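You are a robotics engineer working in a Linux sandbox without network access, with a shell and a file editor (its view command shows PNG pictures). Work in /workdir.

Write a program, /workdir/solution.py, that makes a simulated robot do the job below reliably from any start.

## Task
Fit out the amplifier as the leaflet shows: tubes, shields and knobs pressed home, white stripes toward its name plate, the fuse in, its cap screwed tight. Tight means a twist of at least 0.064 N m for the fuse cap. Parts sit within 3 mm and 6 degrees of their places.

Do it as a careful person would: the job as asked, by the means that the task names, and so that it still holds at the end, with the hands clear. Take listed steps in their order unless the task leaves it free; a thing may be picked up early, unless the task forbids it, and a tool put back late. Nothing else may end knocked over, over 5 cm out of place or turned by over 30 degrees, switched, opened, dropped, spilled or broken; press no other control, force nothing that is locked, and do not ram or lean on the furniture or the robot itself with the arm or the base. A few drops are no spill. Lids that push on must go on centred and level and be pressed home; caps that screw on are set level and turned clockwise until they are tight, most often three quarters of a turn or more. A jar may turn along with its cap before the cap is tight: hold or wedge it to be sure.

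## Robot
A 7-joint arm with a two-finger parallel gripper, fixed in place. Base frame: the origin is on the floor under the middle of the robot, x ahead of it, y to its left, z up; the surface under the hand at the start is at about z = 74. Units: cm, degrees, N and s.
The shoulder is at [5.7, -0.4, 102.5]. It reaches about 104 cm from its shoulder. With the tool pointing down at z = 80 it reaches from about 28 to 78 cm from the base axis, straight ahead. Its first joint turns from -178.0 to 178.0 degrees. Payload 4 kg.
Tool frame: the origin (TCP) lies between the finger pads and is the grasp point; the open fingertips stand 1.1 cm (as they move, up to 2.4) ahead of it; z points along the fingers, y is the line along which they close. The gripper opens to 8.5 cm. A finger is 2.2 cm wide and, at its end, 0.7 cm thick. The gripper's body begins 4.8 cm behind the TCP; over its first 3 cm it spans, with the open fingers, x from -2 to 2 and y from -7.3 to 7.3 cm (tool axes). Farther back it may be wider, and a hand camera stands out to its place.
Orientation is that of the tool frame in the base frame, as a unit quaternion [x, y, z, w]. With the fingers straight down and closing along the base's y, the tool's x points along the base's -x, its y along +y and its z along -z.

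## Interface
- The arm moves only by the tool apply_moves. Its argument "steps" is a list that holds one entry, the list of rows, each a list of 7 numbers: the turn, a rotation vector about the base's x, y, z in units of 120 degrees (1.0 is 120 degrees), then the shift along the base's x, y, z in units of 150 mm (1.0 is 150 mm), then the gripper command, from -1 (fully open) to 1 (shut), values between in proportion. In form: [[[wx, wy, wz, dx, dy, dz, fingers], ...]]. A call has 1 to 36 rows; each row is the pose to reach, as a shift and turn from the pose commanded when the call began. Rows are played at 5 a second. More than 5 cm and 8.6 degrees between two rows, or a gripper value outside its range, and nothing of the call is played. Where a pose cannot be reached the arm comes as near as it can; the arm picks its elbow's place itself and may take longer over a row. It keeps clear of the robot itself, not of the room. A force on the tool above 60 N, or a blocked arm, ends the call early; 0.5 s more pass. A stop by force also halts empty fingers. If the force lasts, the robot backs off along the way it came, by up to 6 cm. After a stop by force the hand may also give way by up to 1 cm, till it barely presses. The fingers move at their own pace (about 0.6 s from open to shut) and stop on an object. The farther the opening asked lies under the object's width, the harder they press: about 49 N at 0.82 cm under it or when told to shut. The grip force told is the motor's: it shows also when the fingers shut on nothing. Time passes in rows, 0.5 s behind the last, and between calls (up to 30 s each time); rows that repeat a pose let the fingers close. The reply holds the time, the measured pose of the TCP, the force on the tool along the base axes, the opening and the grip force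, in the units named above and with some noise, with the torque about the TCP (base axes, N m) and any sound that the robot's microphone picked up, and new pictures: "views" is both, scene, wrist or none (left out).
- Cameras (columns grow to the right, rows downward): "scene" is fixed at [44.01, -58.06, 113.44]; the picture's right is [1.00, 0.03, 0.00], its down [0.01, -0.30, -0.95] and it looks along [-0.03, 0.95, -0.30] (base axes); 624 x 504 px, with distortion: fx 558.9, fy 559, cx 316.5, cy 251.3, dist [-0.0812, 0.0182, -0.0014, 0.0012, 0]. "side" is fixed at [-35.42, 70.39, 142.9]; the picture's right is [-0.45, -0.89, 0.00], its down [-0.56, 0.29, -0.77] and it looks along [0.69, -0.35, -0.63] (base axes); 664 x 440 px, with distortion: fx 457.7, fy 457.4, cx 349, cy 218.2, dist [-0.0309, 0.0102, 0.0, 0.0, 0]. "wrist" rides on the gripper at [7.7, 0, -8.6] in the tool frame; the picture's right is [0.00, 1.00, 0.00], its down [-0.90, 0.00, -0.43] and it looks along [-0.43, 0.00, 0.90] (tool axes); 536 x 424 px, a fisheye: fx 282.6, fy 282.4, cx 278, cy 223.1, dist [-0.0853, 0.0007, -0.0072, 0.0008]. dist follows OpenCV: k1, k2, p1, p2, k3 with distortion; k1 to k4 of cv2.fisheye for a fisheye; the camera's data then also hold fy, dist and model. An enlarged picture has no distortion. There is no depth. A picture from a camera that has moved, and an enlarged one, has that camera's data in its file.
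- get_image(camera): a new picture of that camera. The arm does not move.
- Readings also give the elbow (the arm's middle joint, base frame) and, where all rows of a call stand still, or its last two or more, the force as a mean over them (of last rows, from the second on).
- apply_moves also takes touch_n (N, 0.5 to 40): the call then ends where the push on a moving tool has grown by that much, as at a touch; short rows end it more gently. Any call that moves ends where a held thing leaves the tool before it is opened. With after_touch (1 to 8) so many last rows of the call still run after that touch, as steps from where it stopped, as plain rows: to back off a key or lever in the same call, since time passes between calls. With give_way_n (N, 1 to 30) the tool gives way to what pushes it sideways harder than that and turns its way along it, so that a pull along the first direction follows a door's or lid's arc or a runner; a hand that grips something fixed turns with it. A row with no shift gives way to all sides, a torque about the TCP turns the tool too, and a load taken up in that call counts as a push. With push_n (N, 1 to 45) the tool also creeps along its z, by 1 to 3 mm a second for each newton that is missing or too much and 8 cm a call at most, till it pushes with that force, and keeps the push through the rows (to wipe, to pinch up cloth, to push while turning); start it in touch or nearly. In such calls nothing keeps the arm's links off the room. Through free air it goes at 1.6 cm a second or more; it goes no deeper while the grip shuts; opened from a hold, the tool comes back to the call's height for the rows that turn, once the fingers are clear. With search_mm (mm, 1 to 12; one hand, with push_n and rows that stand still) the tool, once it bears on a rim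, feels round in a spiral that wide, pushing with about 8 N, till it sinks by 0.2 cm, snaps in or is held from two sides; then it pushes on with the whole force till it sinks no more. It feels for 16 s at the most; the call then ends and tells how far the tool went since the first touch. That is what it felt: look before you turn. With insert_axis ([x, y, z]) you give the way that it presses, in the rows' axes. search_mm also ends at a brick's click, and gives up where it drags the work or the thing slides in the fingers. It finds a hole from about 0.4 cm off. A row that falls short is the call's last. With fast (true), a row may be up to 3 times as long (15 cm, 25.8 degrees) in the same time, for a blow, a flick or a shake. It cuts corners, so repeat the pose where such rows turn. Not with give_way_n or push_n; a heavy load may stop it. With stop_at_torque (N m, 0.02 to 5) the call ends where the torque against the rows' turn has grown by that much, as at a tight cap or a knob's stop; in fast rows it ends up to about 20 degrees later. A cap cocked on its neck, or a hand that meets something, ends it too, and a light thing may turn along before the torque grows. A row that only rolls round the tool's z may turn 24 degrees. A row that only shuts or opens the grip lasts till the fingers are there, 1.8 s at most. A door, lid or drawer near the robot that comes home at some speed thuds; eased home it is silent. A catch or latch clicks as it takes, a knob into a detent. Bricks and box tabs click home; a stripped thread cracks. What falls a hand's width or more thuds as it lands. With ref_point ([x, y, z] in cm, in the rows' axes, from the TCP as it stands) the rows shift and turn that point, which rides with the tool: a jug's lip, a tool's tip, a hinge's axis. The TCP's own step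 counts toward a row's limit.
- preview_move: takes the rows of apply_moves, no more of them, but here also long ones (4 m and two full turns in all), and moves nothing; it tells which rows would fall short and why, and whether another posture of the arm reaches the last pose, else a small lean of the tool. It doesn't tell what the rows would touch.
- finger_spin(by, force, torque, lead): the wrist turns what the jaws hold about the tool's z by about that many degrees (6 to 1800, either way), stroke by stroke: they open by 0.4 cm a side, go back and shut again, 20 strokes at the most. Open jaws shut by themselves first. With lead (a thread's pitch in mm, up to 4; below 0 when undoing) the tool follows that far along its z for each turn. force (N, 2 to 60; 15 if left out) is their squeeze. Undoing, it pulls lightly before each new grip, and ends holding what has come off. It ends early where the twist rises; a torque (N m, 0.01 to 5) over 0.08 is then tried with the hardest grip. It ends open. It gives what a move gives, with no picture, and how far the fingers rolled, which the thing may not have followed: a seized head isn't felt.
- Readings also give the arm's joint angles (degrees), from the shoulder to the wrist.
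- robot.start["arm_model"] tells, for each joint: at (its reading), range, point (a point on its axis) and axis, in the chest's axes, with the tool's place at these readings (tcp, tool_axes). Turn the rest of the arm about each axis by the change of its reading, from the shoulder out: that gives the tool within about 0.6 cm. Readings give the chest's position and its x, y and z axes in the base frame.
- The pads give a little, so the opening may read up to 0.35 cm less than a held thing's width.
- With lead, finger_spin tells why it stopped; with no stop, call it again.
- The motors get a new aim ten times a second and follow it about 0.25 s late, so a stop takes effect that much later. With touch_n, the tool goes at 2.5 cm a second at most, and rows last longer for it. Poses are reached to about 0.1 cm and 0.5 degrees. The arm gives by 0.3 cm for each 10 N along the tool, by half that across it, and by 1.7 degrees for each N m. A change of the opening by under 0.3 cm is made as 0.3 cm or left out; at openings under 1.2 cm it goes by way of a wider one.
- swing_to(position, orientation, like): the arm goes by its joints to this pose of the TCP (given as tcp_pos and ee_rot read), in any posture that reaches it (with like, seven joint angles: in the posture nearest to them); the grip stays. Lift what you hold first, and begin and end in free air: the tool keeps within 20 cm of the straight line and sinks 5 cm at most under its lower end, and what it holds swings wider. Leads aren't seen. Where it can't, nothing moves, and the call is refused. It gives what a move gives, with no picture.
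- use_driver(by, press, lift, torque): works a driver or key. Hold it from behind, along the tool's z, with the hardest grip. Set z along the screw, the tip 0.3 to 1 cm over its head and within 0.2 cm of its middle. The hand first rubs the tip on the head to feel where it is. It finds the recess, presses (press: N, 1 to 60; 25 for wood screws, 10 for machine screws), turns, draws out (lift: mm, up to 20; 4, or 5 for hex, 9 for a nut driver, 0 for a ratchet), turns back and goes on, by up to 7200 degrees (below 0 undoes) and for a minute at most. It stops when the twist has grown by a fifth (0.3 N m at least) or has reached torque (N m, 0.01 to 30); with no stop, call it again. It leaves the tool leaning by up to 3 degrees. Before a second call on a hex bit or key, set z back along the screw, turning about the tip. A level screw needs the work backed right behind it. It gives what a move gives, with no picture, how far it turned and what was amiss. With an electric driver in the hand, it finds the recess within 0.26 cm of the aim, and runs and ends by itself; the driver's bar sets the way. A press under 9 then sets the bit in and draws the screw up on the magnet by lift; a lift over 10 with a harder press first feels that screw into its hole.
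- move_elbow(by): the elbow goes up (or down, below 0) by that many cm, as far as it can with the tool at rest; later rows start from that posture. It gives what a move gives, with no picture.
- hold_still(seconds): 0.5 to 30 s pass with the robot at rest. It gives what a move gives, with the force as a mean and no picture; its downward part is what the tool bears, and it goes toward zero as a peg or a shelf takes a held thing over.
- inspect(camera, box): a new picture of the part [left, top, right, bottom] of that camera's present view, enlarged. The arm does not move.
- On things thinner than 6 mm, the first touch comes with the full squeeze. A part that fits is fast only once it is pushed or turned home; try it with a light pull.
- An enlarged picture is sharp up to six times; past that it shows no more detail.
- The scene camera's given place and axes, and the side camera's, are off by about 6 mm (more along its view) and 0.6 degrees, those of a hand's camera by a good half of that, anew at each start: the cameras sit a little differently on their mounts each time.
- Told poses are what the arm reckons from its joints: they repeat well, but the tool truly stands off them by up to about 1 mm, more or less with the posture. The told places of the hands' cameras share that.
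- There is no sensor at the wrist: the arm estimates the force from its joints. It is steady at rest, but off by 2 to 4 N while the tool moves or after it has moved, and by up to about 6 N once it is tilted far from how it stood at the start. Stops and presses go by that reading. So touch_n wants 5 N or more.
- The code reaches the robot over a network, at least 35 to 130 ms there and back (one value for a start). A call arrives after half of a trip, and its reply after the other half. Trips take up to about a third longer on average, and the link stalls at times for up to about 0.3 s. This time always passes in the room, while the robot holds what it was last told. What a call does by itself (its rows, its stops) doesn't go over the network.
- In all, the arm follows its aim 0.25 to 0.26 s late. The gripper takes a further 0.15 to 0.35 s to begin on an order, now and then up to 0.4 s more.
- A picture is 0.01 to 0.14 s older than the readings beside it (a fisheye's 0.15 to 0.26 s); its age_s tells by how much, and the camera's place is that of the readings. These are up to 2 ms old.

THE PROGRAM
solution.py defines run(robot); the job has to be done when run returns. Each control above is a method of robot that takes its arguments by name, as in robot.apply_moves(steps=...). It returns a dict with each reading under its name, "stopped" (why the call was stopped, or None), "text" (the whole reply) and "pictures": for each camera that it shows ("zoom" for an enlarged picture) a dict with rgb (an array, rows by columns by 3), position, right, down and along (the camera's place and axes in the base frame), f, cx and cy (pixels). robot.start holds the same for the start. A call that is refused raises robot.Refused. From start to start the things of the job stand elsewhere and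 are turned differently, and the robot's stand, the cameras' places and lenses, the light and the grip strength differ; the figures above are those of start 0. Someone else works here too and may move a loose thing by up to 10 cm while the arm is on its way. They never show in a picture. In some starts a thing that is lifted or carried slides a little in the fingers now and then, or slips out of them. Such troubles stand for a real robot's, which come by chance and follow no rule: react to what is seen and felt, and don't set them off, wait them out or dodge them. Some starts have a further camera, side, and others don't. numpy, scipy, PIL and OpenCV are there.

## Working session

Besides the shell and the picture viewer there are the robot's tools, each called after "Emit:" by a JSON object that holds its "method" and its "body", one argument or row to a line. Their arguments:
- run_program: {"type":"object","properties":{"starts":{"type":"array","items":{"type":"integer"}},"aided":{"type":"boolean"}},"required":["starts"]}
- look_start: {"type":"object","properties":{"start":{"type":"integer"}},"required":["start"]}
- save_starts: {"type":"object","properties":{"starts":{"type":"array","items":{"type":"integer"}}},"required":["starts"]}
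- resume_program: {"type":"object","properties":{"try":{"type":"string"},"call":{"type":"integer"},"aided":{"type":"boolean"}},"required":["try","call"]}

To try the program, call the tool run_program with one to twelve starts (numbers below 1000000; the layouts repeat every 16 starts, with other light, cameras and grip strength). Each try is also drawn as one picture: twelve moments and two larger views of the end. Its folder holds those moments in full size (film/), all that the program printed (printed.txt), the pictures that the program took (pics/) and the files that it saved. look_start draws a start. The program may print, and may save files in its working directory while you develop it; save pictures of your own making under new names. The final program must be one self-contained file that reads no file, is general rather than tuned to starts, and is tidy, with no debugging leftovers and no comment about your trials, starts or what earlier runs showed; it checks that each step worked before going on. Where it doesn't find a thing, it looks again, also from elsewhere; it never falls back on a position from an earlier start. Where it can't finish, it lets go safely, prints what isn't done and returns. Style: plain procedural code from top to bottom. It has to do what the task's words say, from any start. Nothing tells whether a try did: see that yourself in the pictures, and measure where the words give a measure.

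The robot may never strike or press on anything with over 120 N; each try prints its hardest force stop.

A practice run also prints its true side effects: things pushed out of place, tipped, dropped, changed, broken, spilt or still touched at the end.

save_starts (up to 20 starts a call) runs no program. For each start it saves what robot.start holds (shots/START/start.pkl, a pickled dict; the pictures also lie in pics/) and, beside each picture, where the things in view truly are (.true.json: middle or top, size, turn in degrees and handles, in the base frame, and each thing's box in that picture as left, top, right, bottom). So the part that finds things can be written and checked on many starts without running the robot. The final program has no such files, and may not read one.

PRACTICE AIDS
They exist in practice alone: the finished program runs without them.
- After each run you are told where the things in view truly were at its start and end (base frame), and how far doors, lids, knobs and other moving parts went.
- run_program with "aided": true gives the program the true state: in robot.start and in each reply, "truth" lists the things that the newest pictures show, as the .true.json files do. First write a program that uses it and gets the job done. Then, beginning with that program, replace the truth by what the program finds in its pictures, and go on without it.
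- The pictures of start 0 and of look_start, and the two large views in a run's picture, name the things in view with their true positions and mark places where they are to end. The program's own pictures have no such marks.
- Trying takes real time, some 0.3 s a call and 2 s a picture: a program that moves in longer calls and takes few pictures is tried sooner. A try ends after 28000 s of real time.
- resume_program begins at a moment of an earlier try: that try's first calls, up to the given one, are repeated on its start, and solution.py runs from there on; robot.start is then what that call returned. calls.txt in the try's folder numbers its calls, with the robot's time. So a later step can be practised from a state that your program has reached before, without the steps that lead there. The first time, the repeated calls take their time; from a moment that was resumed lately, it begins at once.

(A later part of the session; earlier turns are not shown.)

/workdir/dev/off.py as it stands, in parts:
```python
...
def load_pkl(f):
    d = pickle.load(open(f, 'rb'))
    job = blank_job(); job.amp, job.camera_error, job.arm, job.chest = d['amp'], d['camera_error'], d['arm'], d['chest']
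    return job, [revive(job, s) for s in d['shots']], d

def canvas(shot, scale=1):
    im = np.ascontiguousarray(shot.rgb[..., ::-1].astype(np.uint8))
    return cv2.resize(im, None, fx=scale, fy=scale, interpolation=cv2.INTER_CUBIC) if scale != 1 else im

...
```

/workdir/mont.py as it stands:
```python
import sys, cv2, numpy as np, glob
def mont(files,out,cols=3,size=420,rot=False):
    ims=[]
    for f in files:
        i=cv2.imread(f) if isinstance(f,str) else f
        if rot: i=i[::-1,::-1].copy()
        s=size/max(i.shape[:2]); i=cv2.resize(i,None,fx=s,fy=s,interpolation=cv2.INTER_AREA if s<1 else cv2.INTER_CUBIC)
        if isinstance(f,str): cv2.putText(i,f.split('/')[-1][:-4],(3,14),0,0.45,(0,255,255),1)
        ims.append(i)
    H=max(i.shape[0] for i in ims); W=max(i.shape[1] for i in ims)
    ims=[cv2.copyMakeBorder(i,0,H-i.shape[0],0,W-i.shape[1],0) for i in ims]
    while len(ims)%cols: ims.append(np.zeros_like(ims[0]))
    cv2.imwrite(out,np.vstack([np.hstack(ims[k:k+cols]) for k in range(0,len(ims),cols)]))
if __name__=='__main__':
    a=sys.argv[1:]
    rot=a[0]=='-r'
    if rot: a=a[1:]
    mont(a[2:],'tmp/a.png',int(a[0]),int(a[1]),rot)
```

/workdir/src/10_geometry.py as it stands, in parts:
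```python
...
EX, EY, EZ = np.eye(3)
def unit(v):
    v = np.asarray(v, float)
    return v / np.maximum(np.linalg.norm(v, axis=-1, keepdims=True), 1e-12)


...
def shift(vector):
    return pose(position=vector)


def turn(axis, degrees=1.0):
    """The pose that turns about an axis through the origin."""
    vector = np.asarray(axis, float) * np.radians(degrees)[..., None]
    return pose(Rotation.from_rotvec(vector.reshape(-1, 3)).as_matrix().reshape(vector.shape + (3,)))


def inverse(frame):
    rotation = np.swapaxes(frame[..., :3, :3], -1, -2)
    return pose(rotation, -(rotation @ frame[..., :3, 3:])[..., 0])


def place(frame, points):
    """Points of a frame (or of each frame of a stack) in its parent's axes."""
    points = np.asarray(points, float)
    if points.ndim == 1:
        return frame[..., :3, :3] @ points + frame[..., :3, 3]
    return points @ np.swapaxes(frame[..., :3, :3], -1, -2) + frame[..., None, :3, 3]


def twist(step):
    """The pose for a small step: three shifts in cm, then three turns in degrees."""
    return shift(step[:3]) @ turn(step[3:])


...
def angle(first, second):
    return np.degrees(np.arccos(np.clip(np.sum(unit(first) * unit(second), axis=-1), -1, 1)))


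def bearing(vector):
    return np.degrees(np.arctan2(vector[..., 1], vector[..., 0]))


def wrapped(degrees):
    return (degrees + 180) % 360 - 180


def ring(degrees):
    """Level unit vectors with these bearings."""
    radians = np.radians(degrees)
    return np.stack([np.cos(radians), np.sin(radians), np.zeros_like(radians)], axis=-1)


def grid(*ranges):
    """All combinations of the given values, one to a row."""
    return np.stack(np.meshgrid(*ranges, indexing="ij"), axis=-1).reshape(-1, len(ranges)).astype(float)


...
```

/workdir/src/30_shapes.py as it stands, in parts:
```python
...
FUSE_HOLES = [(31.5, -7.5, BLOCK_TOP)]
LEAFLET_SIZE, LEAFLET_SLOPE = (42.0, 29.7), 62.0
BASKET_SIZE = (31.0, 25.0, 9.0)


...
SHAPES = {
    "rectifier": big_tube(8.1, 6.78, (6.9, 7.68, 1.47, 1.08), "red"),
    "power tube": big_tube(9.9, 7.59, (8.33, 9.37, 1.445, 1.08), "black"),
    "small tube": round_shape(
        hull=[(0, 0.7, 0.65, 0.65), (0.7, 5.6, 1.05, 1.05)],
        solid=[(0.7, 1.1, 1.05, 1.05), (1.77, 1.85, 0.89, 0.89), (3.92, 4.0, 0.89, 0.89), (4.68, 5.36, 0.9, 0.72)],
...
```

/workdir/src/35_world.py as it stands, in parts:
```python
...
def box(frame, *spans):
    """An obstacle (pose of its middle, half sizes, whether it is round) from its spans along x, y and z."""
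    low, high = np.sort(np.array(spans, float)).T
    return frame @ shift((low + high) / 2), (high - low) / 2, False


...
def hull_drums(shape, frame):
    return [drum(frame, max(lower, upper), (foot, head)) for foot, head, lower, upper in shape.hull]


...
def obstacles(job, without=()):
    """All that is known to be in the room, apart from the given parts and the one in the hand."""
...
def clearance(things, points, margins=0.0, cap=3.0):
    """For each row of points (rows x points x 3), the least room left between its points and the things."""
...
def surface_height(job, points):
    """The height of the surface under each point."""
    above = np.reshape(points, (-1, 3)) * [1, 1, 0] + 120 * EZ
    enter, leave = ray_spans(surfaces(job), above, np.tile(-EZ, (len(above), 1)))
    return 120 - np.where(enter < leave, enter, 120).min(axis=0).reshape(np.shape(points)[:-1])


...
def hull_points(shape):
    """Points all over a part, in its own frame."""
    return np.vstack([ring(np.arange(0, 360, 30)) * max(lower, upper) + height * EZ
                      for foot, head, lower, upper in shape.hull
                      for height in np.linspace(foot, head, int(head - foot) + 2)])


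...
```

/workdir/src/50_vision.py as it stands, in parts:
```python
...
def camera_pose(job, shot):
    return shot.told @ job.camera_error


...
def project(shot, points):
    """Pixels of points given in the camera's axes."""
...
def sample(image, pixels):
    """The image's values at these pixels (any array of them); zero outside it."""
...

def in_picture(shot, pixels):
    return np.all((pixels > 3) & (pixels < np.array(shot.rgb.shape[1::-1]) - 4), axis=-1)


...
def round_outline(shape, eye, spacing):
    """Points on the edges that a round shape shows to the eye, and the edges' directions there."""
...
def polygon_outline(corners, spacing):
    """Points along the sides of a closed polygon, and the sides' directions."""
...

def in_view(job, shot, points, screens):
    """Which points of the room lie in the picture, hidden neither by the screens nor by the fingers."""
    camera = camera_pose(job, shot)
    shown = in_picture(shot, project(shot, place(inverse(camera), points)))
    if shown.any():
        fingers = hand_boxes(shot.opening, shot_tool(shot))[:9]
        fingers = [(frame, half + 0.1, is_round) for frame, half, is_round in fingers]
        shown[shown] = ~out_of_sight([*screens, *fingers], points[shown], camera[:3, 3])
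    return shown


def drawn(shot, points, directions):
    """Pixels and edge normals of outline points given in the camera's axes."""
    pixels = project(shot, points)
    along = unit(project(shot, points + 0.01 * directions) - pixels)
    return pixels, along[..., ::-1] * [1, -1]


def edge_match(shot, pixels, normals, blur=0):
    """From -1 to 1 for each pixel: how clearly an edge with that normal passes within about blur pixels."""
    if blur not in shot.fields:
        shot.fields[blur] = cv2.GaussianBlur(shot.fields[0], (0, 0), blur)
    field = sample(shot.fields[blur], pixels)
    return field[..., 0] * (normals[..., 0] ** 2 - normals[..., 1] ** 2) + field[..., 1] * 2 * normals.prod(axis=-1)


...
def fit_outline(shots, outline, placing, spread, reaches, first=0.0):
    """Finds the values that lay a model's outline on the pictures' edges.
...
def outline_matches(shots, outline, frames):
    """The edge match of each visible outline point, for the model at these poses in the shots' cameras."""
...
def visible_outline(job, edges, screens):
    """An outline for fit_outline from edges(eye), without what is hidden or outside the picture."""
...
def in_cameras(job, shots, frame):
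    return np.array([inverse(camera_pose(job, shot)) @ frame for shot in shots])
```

View /workdir/tmp/a.png

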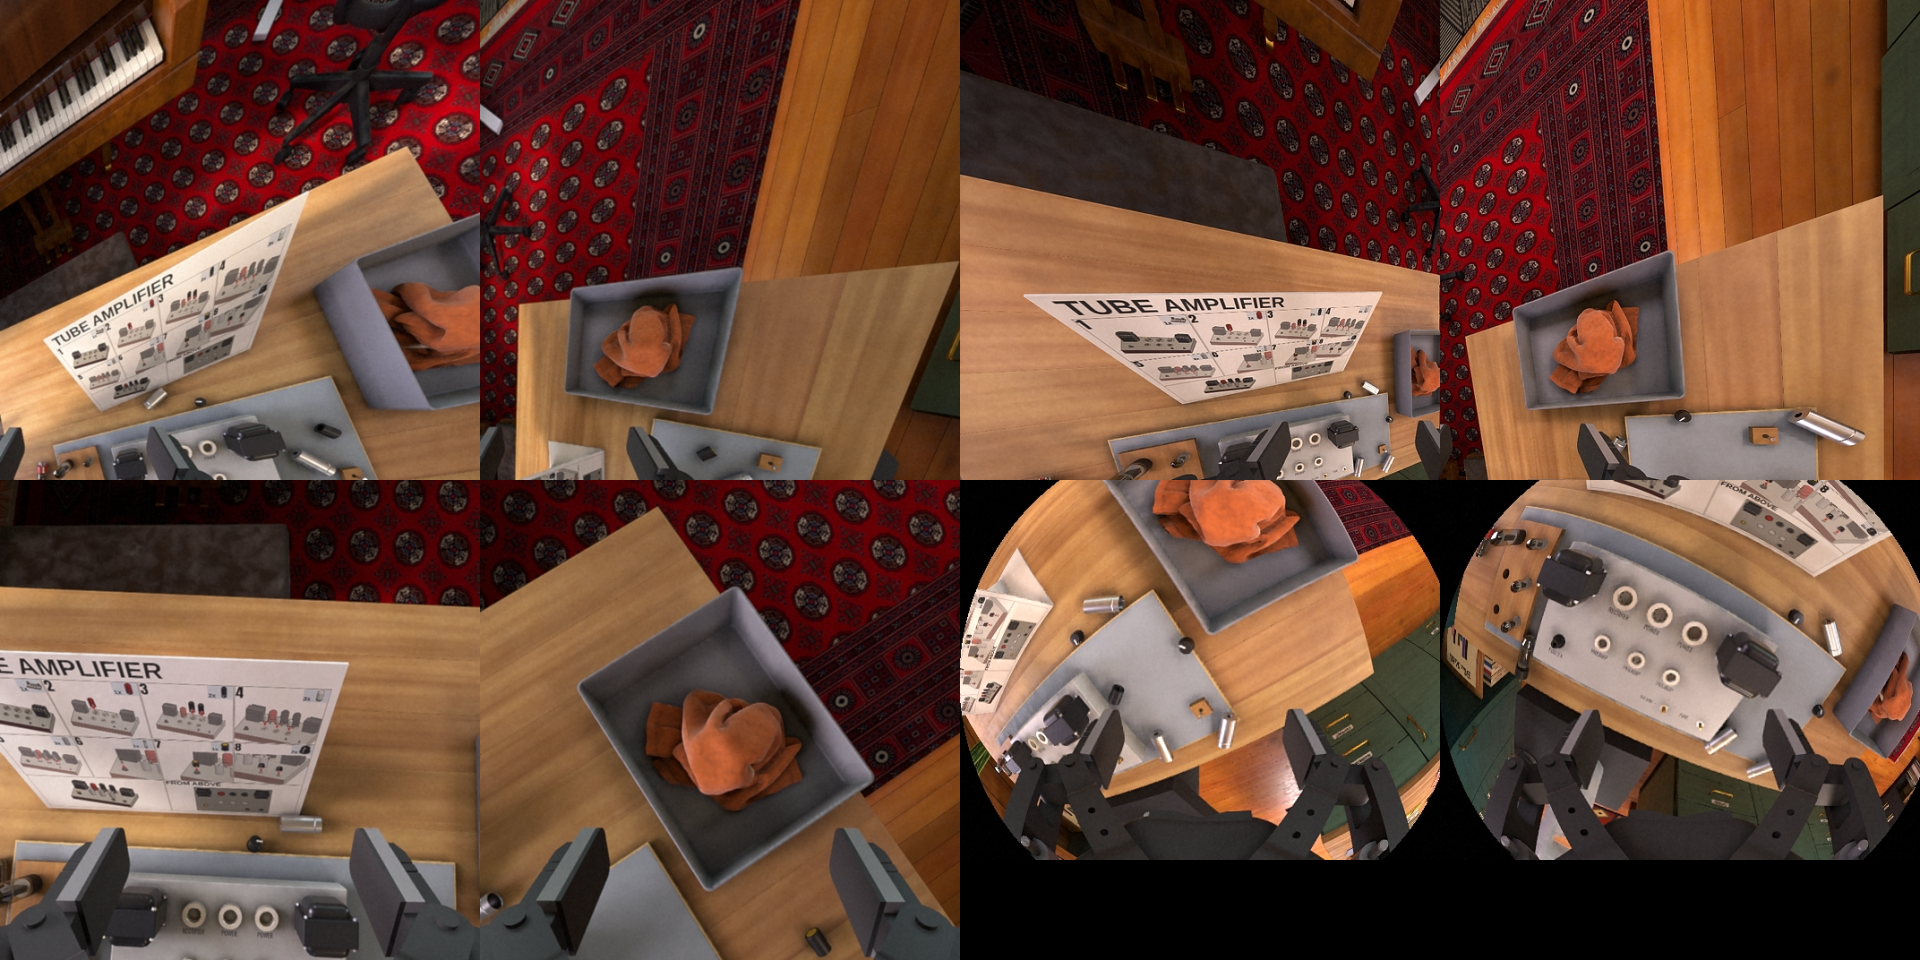

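```bash
cd /workdir && cat > tmp/t5.py <<'EOF'
exec(open('/workdir/dev/off.py').read())
for i in (4,6,10,12,13,15):
    job,shots,d=load_pkl(f'/workdir/runs/010_start{i}/survey.pkl')
    t=[t for t in d['truth'].values() if 'leaflet' in t['name']][0]
    F=shift(np.array(t['centre'])*[1,1,0])@turn(EZ,t['yaw'])@shift([0,-9.65,74])
    sh=shots[5:11]
    for ty in (12,14):
        corners=np.array([[-21,0,0],[21,0,0],[21,ty,26.5],[-21,ty,26.5]],float)
        def placing(v):
            A=np.eye(4); A[0,0]=1+v[3]/42; A[1,2]=v[4]/26.5; A[2,2]=1+v[5]/26.5
            return in_cameras(job,sh,F@twist([v[0],v[1],v[6],0,0,v[2]])@A)
        out=visible_outline(job,lambda eye:polygon_outline(corners,1.0),[])
        v=fit_outline(sh,out,placing,[1,1,2,1,2,1,0.3],[1.0,1,1,.7,.5,.3,.2,.15])
        print(i,ty,v,'top y',round(ty+v[4],2),round(outline_matches(sh,out,placing(v)).mean(),2))
EOF
python3 tmp/t5.py
```

```text
4 12 [ 0.08  0.07 -0.01  0.    1.75 -2.62  0.62] top y 13.75 0.77
4 14 [ 0.08  0.07 -0.01  0.    0.7  -1.01  0.63] top y 14.7 0.79
6 12 [-0.   -0.03 -0.19  0.05  0.07 -0.38  0.3 ] top y 12.07 0.65
6 14 [-0.   -0.08 -0.22  0.06  0.73 -1.08  0.51] top y 14.73 0.86
10 12 [-0.    0.2  -0.24  0.02  1.43 -2.66  0.33] top y 13.43 0.91
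10 14 [-0.02  0.19 -0.22  0.06  0.27 -1.42  0.39] top y 14.27 0.76
12 12 [-0.05  0.23  0.23  0.03  1.31 -2.95  0.26] top y 13.31 0.87
12 14 [-0.05  0.22  0.24  0.04  0.63 -0.76  0.29] top y 14.63 0.83
13 12 [ 0.02  0.22 -0.41  0.11  1.47 -2.55  0.15] top y 13.47 0.86
13 14 [ 0.02  0.21 -0.41  0.13  0.23 -1.39  0.2 ] top y 14.23 0.75
15 12 [ 0.02  0.07 -0.36  0.29  1.81 -2.46  0.27] top y 13.81 0.76
15 14 [ 0.02  0.07 -0.36  0.29  0.77 -0.85  0.28] top y 14.77 0.78
```

```bash
cd /workdir && cat > tmp/t6.py <<'EOF'
exec(open('/workdir/dev/off.py').read())
ims=[]
for i in (4,10,13,15):
    job,shots,d=load_pkl(f'/workdir/runs/010_start{i}/survey.pkl')
    ims+=[canvas(s) for s,n in zip(shots[12:],d['names']) if 'glass' not in n[0]][:18]
mont(ims,'/workdir/tmp/a.png',9,220,False)
EOF
python3 tmp/t6.py
```

```text
(no output)
```

View /workdir/tmp/a.png

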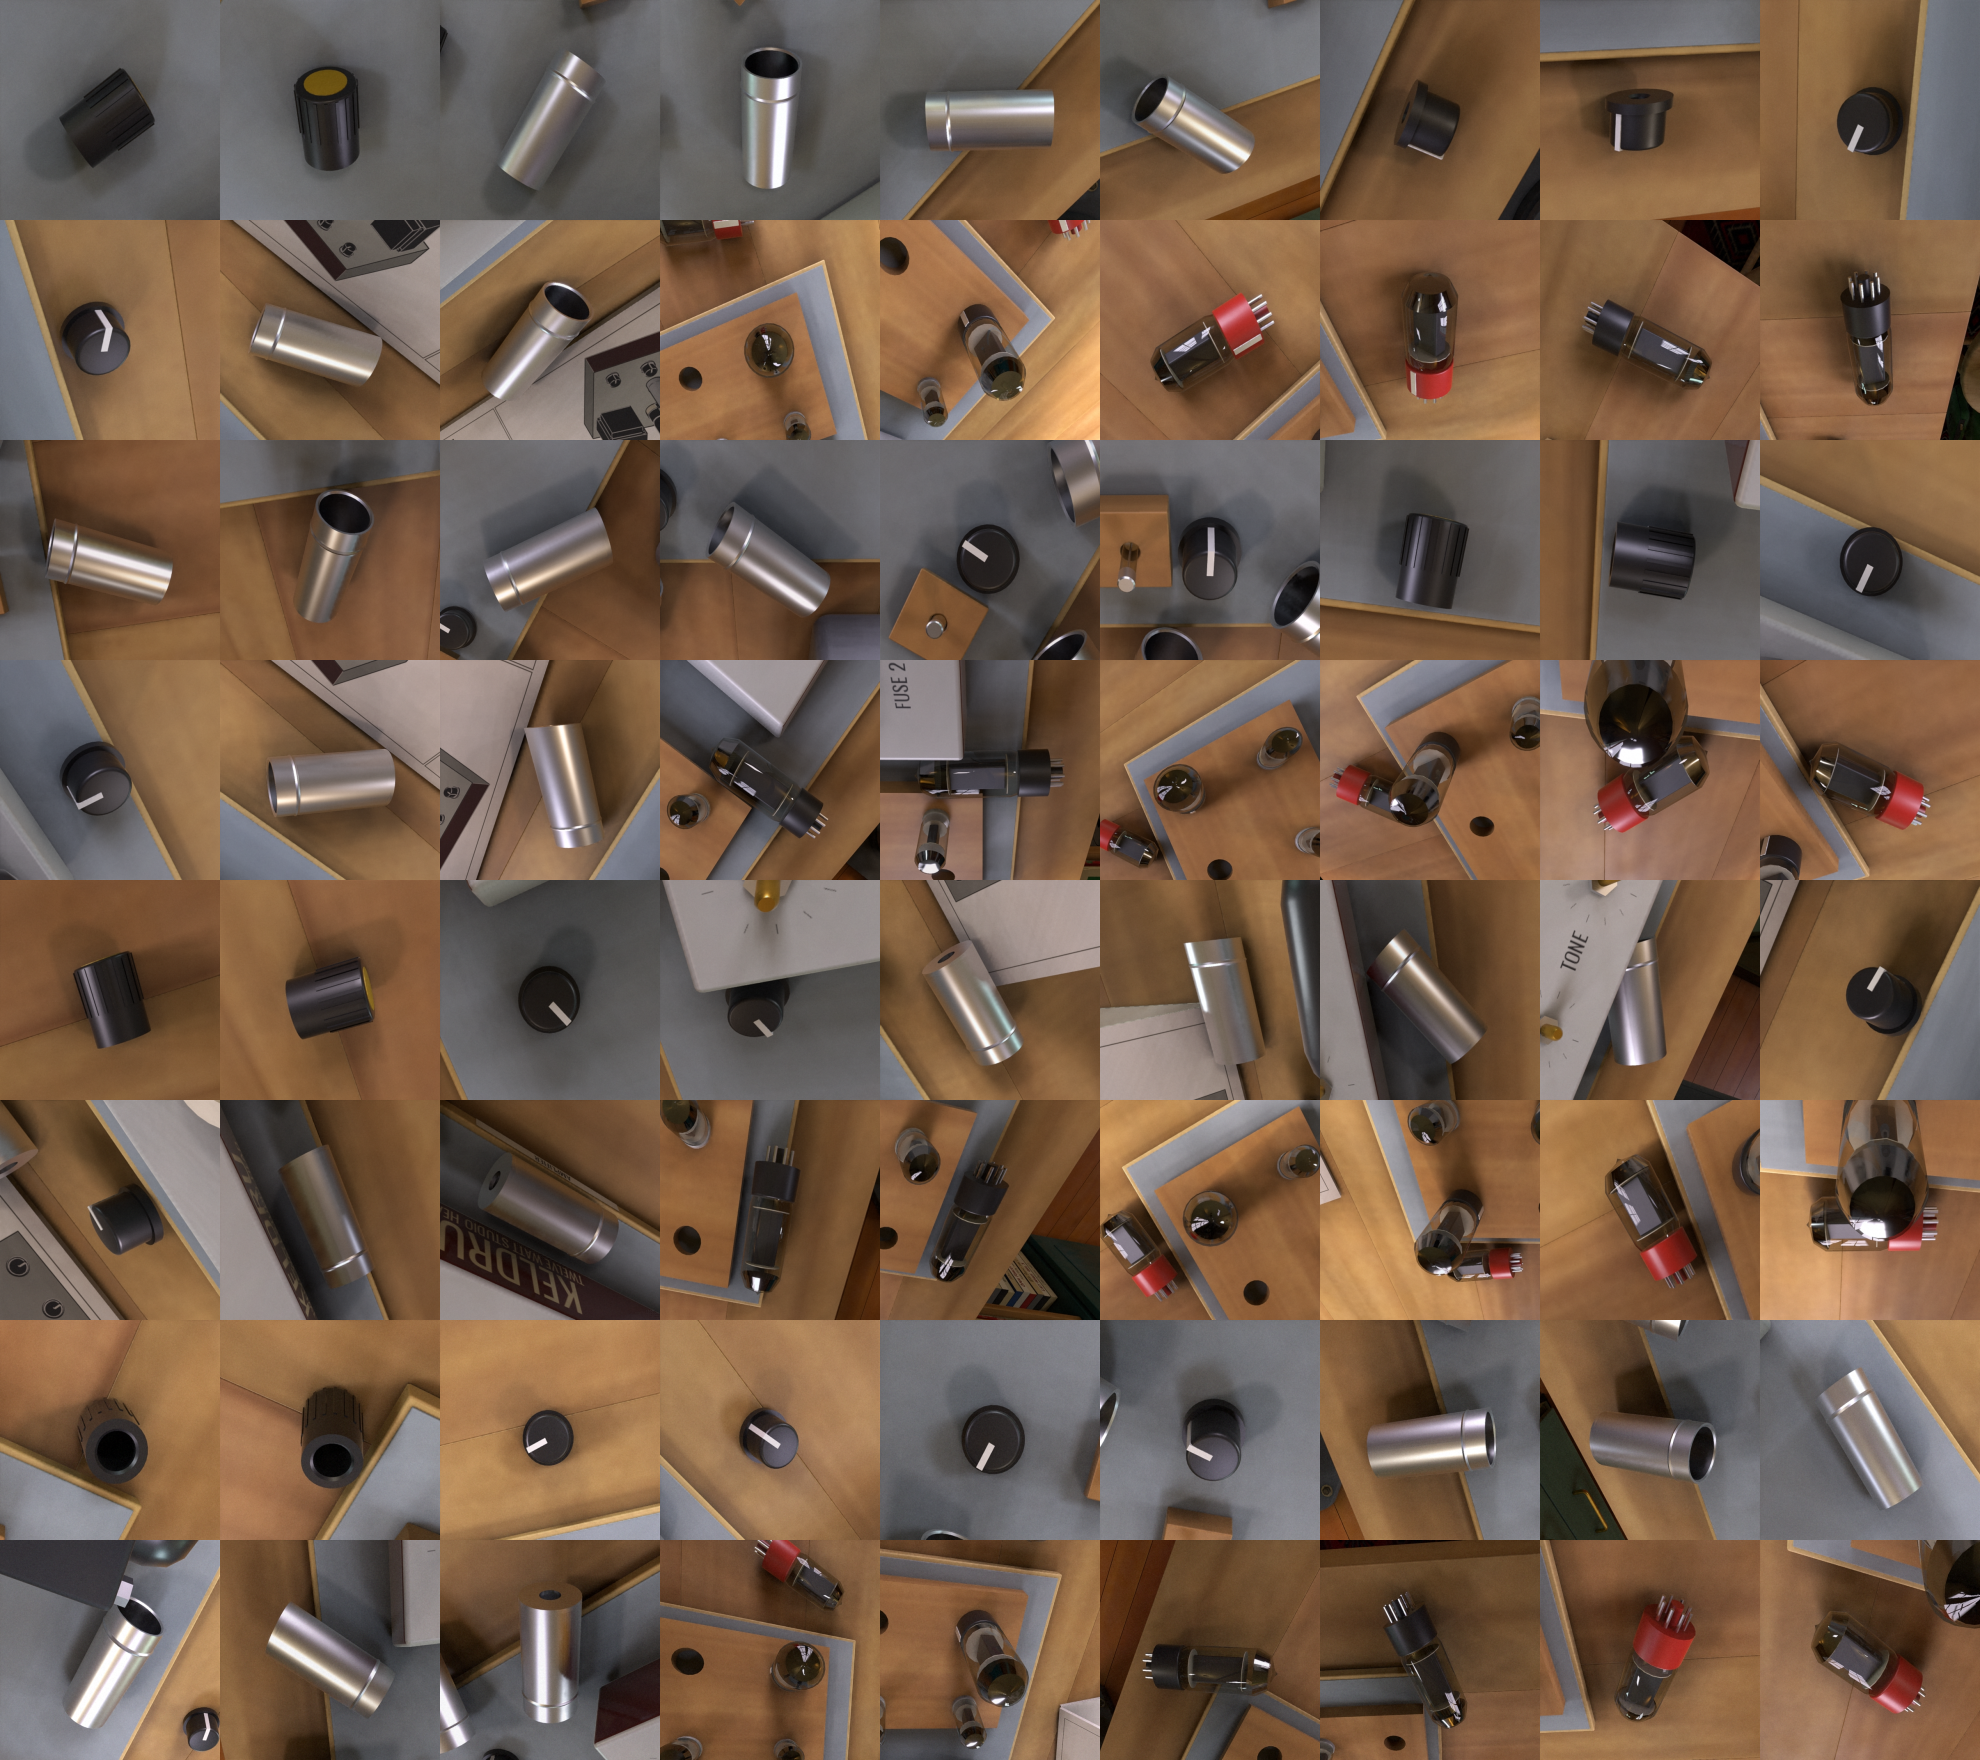

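```bash
cd /workdir && python3 - <<'EOF'
p='src/30_shapes.py'; s=open(p).read()
s=s.replace('''LEAFLET_SIZE, LEAFLET_SLOPE = (42.0, 29.7), 62.0
BASKET_SIZE = (31.0, 25.0, 9.0)
''','''LEAFLET_FACE = np.array([[-21, 0, 74.4], [21, 0, 74.4], [21, 15, 100.4], [-21, 15, 100.4]])
BASKET_RIM = np.array([[-12.4, -15.4, 83], [12.4, -15.4, 83], [12.4, 15.4, 83], [-12.4, 15.4, 83]])
''')
open(p,'w').write(s)
p='src/55_amplifier.py'; s=open(p).read()
s+='''def find_polygon(job, shots, corners, xs, ys, headings):
    """The pose, among these places in the amplifier's frame, of a thing with this rim; None if it is not there."""
    points, directions = polygon_outline(corners, 3.0)
    choices = grid(xs, ys, headings)
    frames = job.amp @ shift(choices * [1, 1, 0]) @ turn(EZ, choices[:, 2])
    total = 0
    for shot in shots:
        seen = inverse(camera_pose(job, shot)) @ frames
        pixels, normals = drawn(shot, place(seen, points), directions @ np.swapaxes(seen[:, :3, :3], 1, 2))
        total = total + edge_match(shot, pixels, normals, blur=shot.focus[0] / 110).sum(axis=1)
    outline = visible_outline(job, lambda eye: polygon_outline(corners, 1.0), [])
    fits = []
    for frame in frames[np.argsort(-total)[:6]]:
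        def placed(values):
            return frame @ twist([values[0], values[1], 0, 0, 0, values[2]])

        frame = placed(fit_outline(shots, outline, lambda values: in_cameras(job, shots, placed(values)),
                                   [1, 1, 3], [0.8, 0.6, 0.3]))
        matches = outline_matches(shots, outline, in_cameras(job, shots, frame))
        fits.append((matches.sum() / max(len(matches), 80), frame))
    match, frame = max(fits, key=lambda fit: fit[0])
    job.last = match
    return frame if match > 0.4 else None


'''
open(p,'w').write(s)
EOF
cat > src/60_parts.py <<'EOF'
# ---------------------------------------------------------------- finding the parts

def middle(shape, frame):
    return place(frame, shape.length / 2 * EZ)


def tilt(frame):
    return angle(frame[..., :3, 2], EZ)


def colour_map(shot, colour):
    """From -1 to 1 for each pixel: how well it shows that colour."""
    if colour not in shot.fields:
        red, green, blue = np.moveaxis(cv2.GaussianBlur(shot.rgb, (0, 0), 1.0) + 3, 2, 0)
        brightest = np.maximum(np.maximum(red, green), blue)
        level = np.median(brightest)
        shot.fields[colour] = np.clip({
            "black": lambda: (0.62 - brightest / level) / 0.15,
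            "metal": lambda: np.minimum(brightest / level - 0.4, blue / brightest - 0.45) / 0.15,
            "red": lambda: (0.47 - green / red) / 0.12,
            "yellow": lambda: np.minimum(0.45 - blue / green, green / red - 0.5) / 0.1,
        }[colour](), -1, 1).astype(np.float32)
    return shot.fields[colour]


def painted_spots(shape, eye):
    """For each painted piece that the eye sees: its colour and points on it."""
    spokes = ring(np.arange(0, 360, 30))
    for (foot, head, lower, upper), colour in shape.paint:
        share = np.array([0.2, 0.5, 0.8])[:, None, None]
        points = spokes * (lower + share * (upper - lower)) + (foot + share * (head - foot)) * EZ
        facing = np.sum(unit(spokes * (head - foot) + (lower - upper) * EZ) * unit(eye - points), axis=-1)
        if np.any(facing > 0.3):
            yield colour, points[facing > 0.3]


def part_outline(job, shape, screens):
    return visible_outline(job, lambda eye: round_outline(shape, eye, min(0.25, shape.radius / 4)), screens)


def part_match(job, shots, shape, frame, screens):
    """From about 0 to 1: how well the shots show such a part at this pose, by its edges and its colours."""
    frames = in_cameras(job, shots, frame)
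    edges = outline_matches(shots, part_outline(job, shape, screens), frames)
    colours = [np.ones(1)]
    for shot, seen in zip(shots, frames):
        for colour, points in painted_spots(shape, inverse(seen)[:3, 3]):
            points = points[in_view(job, shot, place(frame, points), screens)]
            colours.append(sample(colour_map(shot, colour), project(shot, place(seen, points))))
    return edges.sum() / (len(edges) + 8) - 0.2 * (1 - np.concatenate(colours).mean())


def nudged(shape, frame, values):
    """The part shifted along its own axes and tipped about its middle."""
    return frame @ shift(shape.length / 2 * EZ) @ twist([*values, 0]) @ shift(-shape.length / 2 * EZ)


def fit_part(job, shots, shape, frame, screens, reaches, spread=(0.5, 0.5, 0.5, 10, 10)):
    """The part's pose near the given one that suits the shots best, and its match."""
    values = fit_outline(shots, part_outline(job, shape, screens),
                         lambda values: in_cameras(job, shots, nudged(shape, frame, values)), spread, reaches)
    frame = nudged(shape, frame, values)
    return frame, part_match(job, shots, shape, frame, screens)


def resting_poses(shape):
    """Ways in which the part may rest on a surface at height 0, with its middle over the origin."""
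    ways = [grid([90], np.linspace(0, 360, int(5.5 * shape.length) + 8, endpoint=False))]
    if not shape.holes:
        ways.append(grid([0, 180], [0]))
    if shape.length < 3 * shape.radius:
        ways.append(grid([32, 62, 120, 150], np.arange(0, 360, 30)))
    ways = np.vstack(ways)
    frames = turn(EZ, ways[:, 1]) @ turn(EY, ways[:, 0]) @ shift(-shape.length / 2 * EZ)
    return shift(-place(frames, hull_points(shape))[..., 2].min(axis=1)[:, None] * EZ) @ frames


def rough_poses(job, shot, shape, spots):
    """For each way of resting, the spot of a small patch where the part suits the shot best: (match, pose)."""
    to_camera = inverse(camera_pose(job, shot))
    centre = spots.mean(axis=0)
    blur = round(0.15 * shot.focus[0] / place(to_camera, centre)[2])
    for frame in resting_poses(shape):
        seen = to_camera @ shift(centre) @ frame
        eye = inverse(seen)[:3, 3]
        points, directions = round_outline(shape, eye, 0.25 * np.sqrt(shape.length * shape.radius))
        pixels, normals = drawn(shot, place(seen, points), directions @ seen[:3, :3].T)
        slides = (project(shot, place(to_camera, spots + middle(shape, frame))) - project(shot, middle(shape, seen)))[:, None]
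        matches = 2.5 * edge_match(shot, pixels + slides, normals, blur).mean(axis=1)
        colours = [sample(colour_map(shot, colour), project(shot, place(seen, points[::2])) + slides)
                   for colour, points in painted_spots(shape, eye)]
        if colours:
            matches -= 0.2 * (1 - np.hstack(colours).mean(axis=1))
        yield matches.max(), shift(spots[np.argmax(matches)]) @ frame


def free_patches(job, shots, low, high, things):
    """Splits an area of the amplifier's frame into patches: the shot that shows each best, and its free spots."""
    for corner in grid(np.arange(low[0], high[0], 7.2), np.arange(low[1], high[1], 7.2)):
        spots = place(job.amp, np.pad(corner + grid(*[np.arange(0, 7.2, 0.3)] * 2), ((0, 0), (0, 1))))
        spots[:, 2] = surface_height(job, spots)
        spots = spots[clearance(things, (spots + EZ)[:, None]) > 0.6]
        while len(spots) > 8:
            shown = np.array([in_view(job, shot, spots + EZ, things, border=45) for shot in shots])
            best = np.argmax(shown.sum(axis=1) * [np.cos(np.radians(angle(shot.told[:3, 3] - spots[0], EZ))) for shot in shots])
            if shown[best].sum() <= 8:
                break
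            yield shots[best], spots[shown[best]]
            spots = spots[~shown[best]]


def overlap(shape, frame, things):
    """How deep the part's core reaches into the things."""
    return -clearance(things, place(frame, np.outer(np.linspace(0.3, shape.length - 0.3, 9), EZ))[None])[0] + 0.6 * shape.radius


def sightings(job, shots, kinds, low, high):
    """Fitted poses of such parts in an area, apart from those already known, the best first: (match, kind, pose)."""
    things = obstacles(job)
    patches = list(free_patches(job, shots, low, high, things))
    found = []
    for kind in set(kinds):
        shape = SHAPES[kind]
        rough = sorted((guess for shot, spots in patches for guess in rough_poses(job, shot, shape, spots)), key=lambda guess: -guess[0])
        tried = []
        for _, frame in rough[:600]:
            near = [other for other in tried if np.linalg.norm(middle(shape, frame) - middle(shape, other)) < 1.5]
            if len(near) < 4 and all(angle(frame[:3, 2], other[:3, 2]) > 40 for other in near) and len(tried) < 16 + 8 * kinds.count(kind):
                tried.append(frame)
                seeing = [shot for shot in shots if in_view(job, shot, middle(shape, frame)[None], [])[0]]
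                frame, match = fit_part(job, seeing, shape, frame, things, [0.45, 0.3, 0.2, 0.12])
                if overlap(shape, frame, things) < 0:
                    found.append((match, kind, frame))
    return sorted(found, key=lambda sighting: -sighting[0])


EOF
python3 - <<'EOF'
p='/workdir/src/50_vision.py'; s=open(p).read()
s=s.replace('''def in_picture(shot, pixels):
    return np.all((pixels > 3) & (pixels < np.array(shot.rgb.shape[1::-1]) - 4), axis=-1)''','''def in_picture(shot, pixels, border=3):
    return np.all((pixels > border) & (pixels < np.array(shot.rgb.shape[1::-1]) - 1 - border), axis=-1)''')
s=s.replace("def in_view(job, shot, points, screens):","def in_view(job, shot, points, screens, border=3):")
s=s.replace("shown = in_picture(shot, project(shot, place(inverse(camera), points)))","shown = in_picture(shot, project(shot, place(inverse(camera), points)), border)")
open(p,'w').write(s)
EOF
cat > tmp/t7.py <<'EOF'
exec(open('/workdir/dev/off.py').read())
for i in range(4,16):
    job,shots,d=load_pkl(f'/workdir/runs/010_start{i}/survey.pkl')
    t0=time.time()
    F=find_polygon(job,shots[6:11],LEAFLET_FACE,np.arange(-30,30,1.0),np.arange(15,34,0.7),np.arange(-24,25,2)); m1=job.last
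    B=find_polygon(job,[shots[k] for k in (5,6,11)],BASKET_RIM,np.arange(44,66,0.8),np.arange(5,32,0.8),np.arange(-90,90,3.0)); m2=job.last
    T=[t for t in d['truth'].values() if 'leaflet' in t['name']]
    f=lambda F:(None if F is None else (place(inverse(job.amp),place(F,[0,0,0]))[:2],round(wrapped(bearing(F[:3,0])-bearing(job.amp[:3,0])),1)))
    print(i,f(F),round(m1,2),[f(shift(t['centre'])@turn(EZ,t['yaw'])@shift([0,-9.65,0])) for t in T],f(B),round(m2,2),round(time.time()-t0,1))
EOF
python3 tmp/t7.py
```

```text
4 (array([ 3.02, 22.92]), np.float64(7.0)) 0.79 [(array([ 2.92, 22.79]), np.float64(7.0))] (array([52.69, 19.96]), np.float64(-0.1)) 0.86 3.1
5 (array([ 0.27, 20.54]), np.float64(-7.3)) 0.88 [(array([ 0.5 , 20.56]), np.float64(-7.2))] (array([52.77, 20.12]), np.float64(-0.1)) 0.84 2.4
6 (array([-2.22, 21.53]), np.float64(5.8)) 0.91 [(array([-2.2, 21.6]), np.float64(6.0))] (array([52.75, 19.91]), np.float64(0.1)) 0.87 2.4
7 (array([-3.69, 23.18]), np.float64(4.8)) 0.91 [(array([-3.78, 23.26]), np.float64(5.2))] (array([52.75, 20.08]), np.float64(-0.0)) 0.88 2.6
8 (array([ 5.7 , 23.24]), np.float64(-2.9)) 0.81 [(array([ 5.69, 23.22]), np.float64(-3.0))] (array([52.67, 19.98]), np.float64(-0.0)) 0.86 2.6
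9 (array([-1.9 , 21.58]), np.float64(0.4)) 0.83 [(array([-2.04, 21.49]), np.float64(-0.1))] (array([52.67, 19.88]), np.float64(0.0)) 0.84 2.5
10 (array([ 1.05, 21.56]), np.float64(5.8)) 0.91 [(array([ 1.06, 21.38]), np.float64(6.0))] (array([52.7 , 20.11]), np.float64(0.0)) 0.89 2.6
11 (array([-1.55, 19.2 ]), np.float64(8.4)) 0.92 [(array([-1.48, 19.23]), np.float64(8.1))] (array([52.71, 20.11]), np.float64(-0.0)) 0.88 2.5
12 (array([-6.61, 23.43]), np.float64(-0.8)) 0.86 [(array([-6.57, 23.25]), np.float64(-1.0))] (array([52.73, 20.21]), np.float64(-0.1)) 0.84 2.6
13 (array([-10.54,  19.82]), np.float64(0.7)) 0.87 [(array([-10.64,  19.62]), np.float64(1.1))] (array([52.67, 20.13]), np.float64(-0.0)) 0.9 2.7
14 (array([13.96, 19.33]), np.float64(0.2)) 0.96 [(array([14.01, 19.2 ]), np.float64(-0.1))] (array([52.72, 19.93]), np.float64(-0.1)) 0.92 2.5
15 (array([-2.4 , 22.98]), np.float64(13.5)) 0.8 [(array([-2.42, 22.96]), np.float64(13.9))] (array([52.7 , 19.99]), np.float64(0.0)) 0.87 2.5
```

```bash
cd /workdir && cat >> src/60_parts.py <<'EOF'
def in_hole(job, shape, hole):
    return job.amp @ shift(np.array(hole) - shape.sink * EZ)


def standing_sightings(job, shots, kinds):
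    """Fitted poses of such parts in the holes made for them, the best first: (match, kind, pose)."""
    things = obstacles(job)
    found = []
    for kind in set(kinds):
        shape = SHAPES[kind]
        for hole in shape.holes:
            frame, match = fit_part(job, shots, shape, in_hole(job, shape, hole), things, [0.15, 0.1], (0.05, 0.05, 0.03, 1, 1))
            found.append((match, kind, frame))
    return sorted(found, key=lambda sighting: -sighting[0])


EOF
cat > tmp/t8.py <<'EOF'
exec(open('/workdir/dev/off.py').read())
NAMES={'rectifier':'rectifier tube','power tube':'black power tube','small tube':'small glass tube','shield':'tube shield','fuse':'glass fuse','fuse cap':'fuse cap','knob':'control knob'}
def bystanders(job,shots):
    F=find_polygon(job,shots[6:11],LEAFLET_FACE,np.arange(-30,30,1.0),np.arange(15,34,0.7),np.arange(-24,25,2))
    B=find_polygon(job,[shots[k] for k in (5,6,11)],BASKET_RIM,np.arange(44,66,0.8),np.arange(5,32,0.8),np.arange(-90,90,3.0))
    job.bystanders=[box(F@shift([0,0,74.4])@turn(EX,-30),(-21,21),(0,9),(-0.3,30.1)),box(B,(-12.6,12.6),(-15.6,15.6),(74,83))]
def versus(job,d,kind,frame):
    c=middle(SHAPES[kind],frame)
    t=min(d['truth'].values(),key=lambda t:np.linalg.norm(c-t['centre']))
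    e=np.linalg.norm(c-t['centre'])
    return (t['name']==NAMES[kind] and e<0.8),f"{kind:10s} {place(inverse(job.amp),c)} tilt {tilt(frame):.0f}"+(f" | {t['name']} e={e:.2f} tilt {t.get('tilt')}" if e<3 else '')
if __name__=='__main__':
  for i in map(int,sys.argv[1:]):
    job,shots,d=load_pkl(f'/workdir/runs/010_start{i}/survey.pkl')
    bystanders(job,shots); t0=time.time()
    S=standing_sightings(job,shots[:10],['rectifier','power tube','small tube','fuse'])
    print(i,' '.join(f"{k[:3]}{'+' if versus(job,d,k,f)[0] else '-'}{m:.2f}" for m,k,f in S))
    for m,k,f in S:
        if versus(job,d,k,f)[0]: job.parts.append(SimpleNamespace(kind=k,shape=SHAPES[k],pose=f))
    S=sightings(job,shots[:10],['rectifier','power tube']+['shield']*3+['fuse cap']+['knob']*2,(-56,-22),(56,26))
    print('time',round(time.time()-t0,1))
    acc=[]
    for m,k,f in S:
        ok,txt=versus(job,d,k,f)
        same=[a for a in acc if overlap(SHAPES[k],f,hull_drums(SHAPES[a[1]],a[2]))>0]
        if not same:
            acc.append((m,k,f))
            rivals=[(round(m2,2),k2,int(angle(f[:3,2],f2[:3,2]))) for m2,k2,f2 in S if overlap(SHAPES[k2],f2,hull_drums(SHAPES[k],f))>0 and (k2!=k or angle(f[:3,2],f2[:3,2])>25)][:2]
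            if len(acc)<11: print('  ','+' if ok else '-',round(m,2),txt,[(float(a),b,c) for a,b,c in rivals])
EOF
python3 tmp/t8.py 4 10 & python3 tmp/t8.py 13 15 > tmp/o2.txt; wait; cat tmp/o2.txt
```

```text
4 sma+0.62 sma+0.62 sma+0.61 pow+0.52 fus+0.47 rec-0.15 pow--0.28 pow--0.29 rec--0.33 rec--0.34
time 49.9
   + 0.79 fuse cap   [30.43  2.62 76.28] tilt 91 | fuse cap e=0.08 tilt 90 [(0.29, 'knob', 110), (0.28, 'fuse cap', 151)]
   + 0.64 shield     [-1.99 19.51 75.5 ] tilt 90 | tube shield e=0.14 tilt 90 []
   - 0.51 knob       [-46.49 -12.64  75.22] tilt 93 []
   - 0.51 fuse cap   [-55.14  19.79  75.21] tilt 87 [(0.5, 'fuse cap', 179), (0.32, 'knob', 119)]
   - 0.5 knob       [-56.11  -6.33  75.37] tilt 155 [(0.45, 'fuse cap', 48), (0.44, 'knob', 174)]
   + 0.45 knob       [ 14.64 -16.36  75.43] tilt 30 | control knob e=0.38 tilt 99 [(0.38, 'knob', 86), (0.34, 'knob', 43)]
   - 0.45 fuse cap   [-54.87   7.45  75.45] tilt 93 [(0.29, 'knob', 68), (0.27, 'fuse cap', 179)]
   - 0.43 shield     [ 2.08 -6.76 81.58] tilt 89 [(0.38, 'shield', 179)]
   - 0.43 shield     [-2.58 -6.75 81.67] tilt 89 []
   - 0.42 shield     [-5.47 -6.74 81.48] tilt 89 []
10 sma+0.63 sma+0.61 sma+0.57 pow+0.49 fus+0.42 rec-0.18 pow--0.24 pow--0.31 rec--0.33 rec--0.37
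time 47.7
   - 0.46 fuse cap   [-51.67 -21.95  75.11] tilt 98 [(0.45, 'fuse cap', 179), (0.37, 'knob', 65)]
   - 0.44 fuse cap   [-56.02 -20.8   75.14] tilt 90 [(0.31, 'power tube', 145), (0.27, 'power tube', 144)]
   - 0.42 shield     [-5.68 -6.77 81.61] tilt 89 []
   - 0.41 shield     [-2.03 -6.78 81.78] tilt 89 []
   + 0.38 knob       [12.87 12.78 76.43] tilt 112 | control knob e=0.35 tilt 0 [(0.36, 'knob', 164), (0.27, 'fuse cap', 106)]
   - 0.37 shield     [-15.77  -6.8   81.26] tilt 88 [(0.27, 'shield', 179), (0.18, 'shield', 94)]
   - 0.36 shield     [33.88 10.84 76.63] tilt 88 [(0.32, 'shield', 172), (0.12, 'fuse cap', 0)]
   - 0.35 shield     [16.03 -6.73 81.57] tilt 89 [(0.31, 'shield', 179)]
   - 0.31 knob       [ 21.61 -11.39  76.34] tilt 93 | fuse cap e=0.47 tilt 90 [(0.29, 'shield', 175), (0.25, 'shield', 16)]
   - 0.29 shield     [-14.51   0.5   81.5 ] tilt 86 []
13 sma+0.61 sma+0.60 sma+0.52 pow+0.49 fus+0.43 rec-0.15 pow--0.26 pow--0.28 rec--0.33 rec--0.35
time 49.3
   + 0.63 shield     [10.62 18.94 75.41] tilt 89 | tube shield e=0.21 tilt 90 [(0.46, 'shield', 174), (-0.15, 'knob', 74)]
   + 0.58 knob       [ 3.37 15.5  75.48] tilt 29 | control knob e=0.18 tilt 33 [(0.49, 'knob', 50), (0.38, 'knob', 59)]
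   - 0.54 knob       [ 48.52 -10.11  75.27] tilt 86 | fuse cap e=0.47 tilt 90 [(0.31, 'knob', 75), (0.3, 'knob', 96)]
   + 0.46 rectifier  [-38.37   7.16  75.51] tilt 90 | rectifier tube e=0.25 tilt 90 [(-0.07, 'knob', 65)]
   - 0.44 fuse cap   [-55.43   7.55  74.93] tilt 80 [(0.25, 'power tube', 89), (0.18, 'power tube', 89)]
   - 0.43 shield     [-2.07 -6.78 81.97] tilt 90 []
   - 0.43 shield     [-4.98 -6.77 81.6 ] tilt 90 []
   - 0.41 shield     [33.92 10.86 76.52] tilt 92 [(0.36, 'shield', 179)]
   - 0.4 fuse cap   [-31.47 -13.53  76.39] tilt 92 | black power tube e=2.00 tilt 90 [(0.4, 'power tube', 91), (0.4, 'fuse cap', 179)]
   + 0.34 knob       [20.75 -8.87 76.51] tilt 24 | control knob e=0.36 tilt 0 [(0.31, 'knob', 48), (0.18, 'fuse cap', 98)]
15 sma+0.58 sma+0.57 sma+0.53 pow+0.47 fus+0.44 rec-0.07 pow--0.26 pow--0.29 rec--0.34 rec--0.36
time 47.9
   - 0.64 knob       [ 22.75 -15.06  75.23] tilt 93 | tube shield e=2.19 tilt 108 [(0.43, 'fuse cap', 179), (0.42, 'fuse cap', 11)]
   - 0.6 fuse cap   [-55.26  -6.31  75.2 ] tilt 103 [(0.43, 'knob', 103), (0.3, 'rectifier', 90)]
   + 0.5 shield     [24.24 10.19 76.55] tilt 90 | tube shield e=0.09 tilt 90 [(0.31, 'shield', 179), (0.17, 'knob', 90)]
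   - 0.44 shield     [-2.8  -6.78 81.59] tilt 90 []
   - 0.43 shield     [ 2.45 -6.78 81.63] tilt 90 [(0.36, 'shield', 179)]
   - 0.43 shield     [-5.48 -6.77 81.66] tilt 90 []
   - 0.41 fuse cap   [-54.83   7.49  75.37] tilt 93 [(0.28, 'fuse cap', 179), (0.23, 'power tube', 178)]
   - 0.41 shield     [ 8.67 -6.78 81.51] tilt 90 []
   - 0.4 shield     [33.84 10.74 76.66] tilt 91 [(0.36, 'shield', 179)]
   - 0.4 knob       [ 37.48 -11.52  75.63] tilt 62 | fuse cap e=0.41 tilt 180 [(0.28, 'knob', 125)]
```

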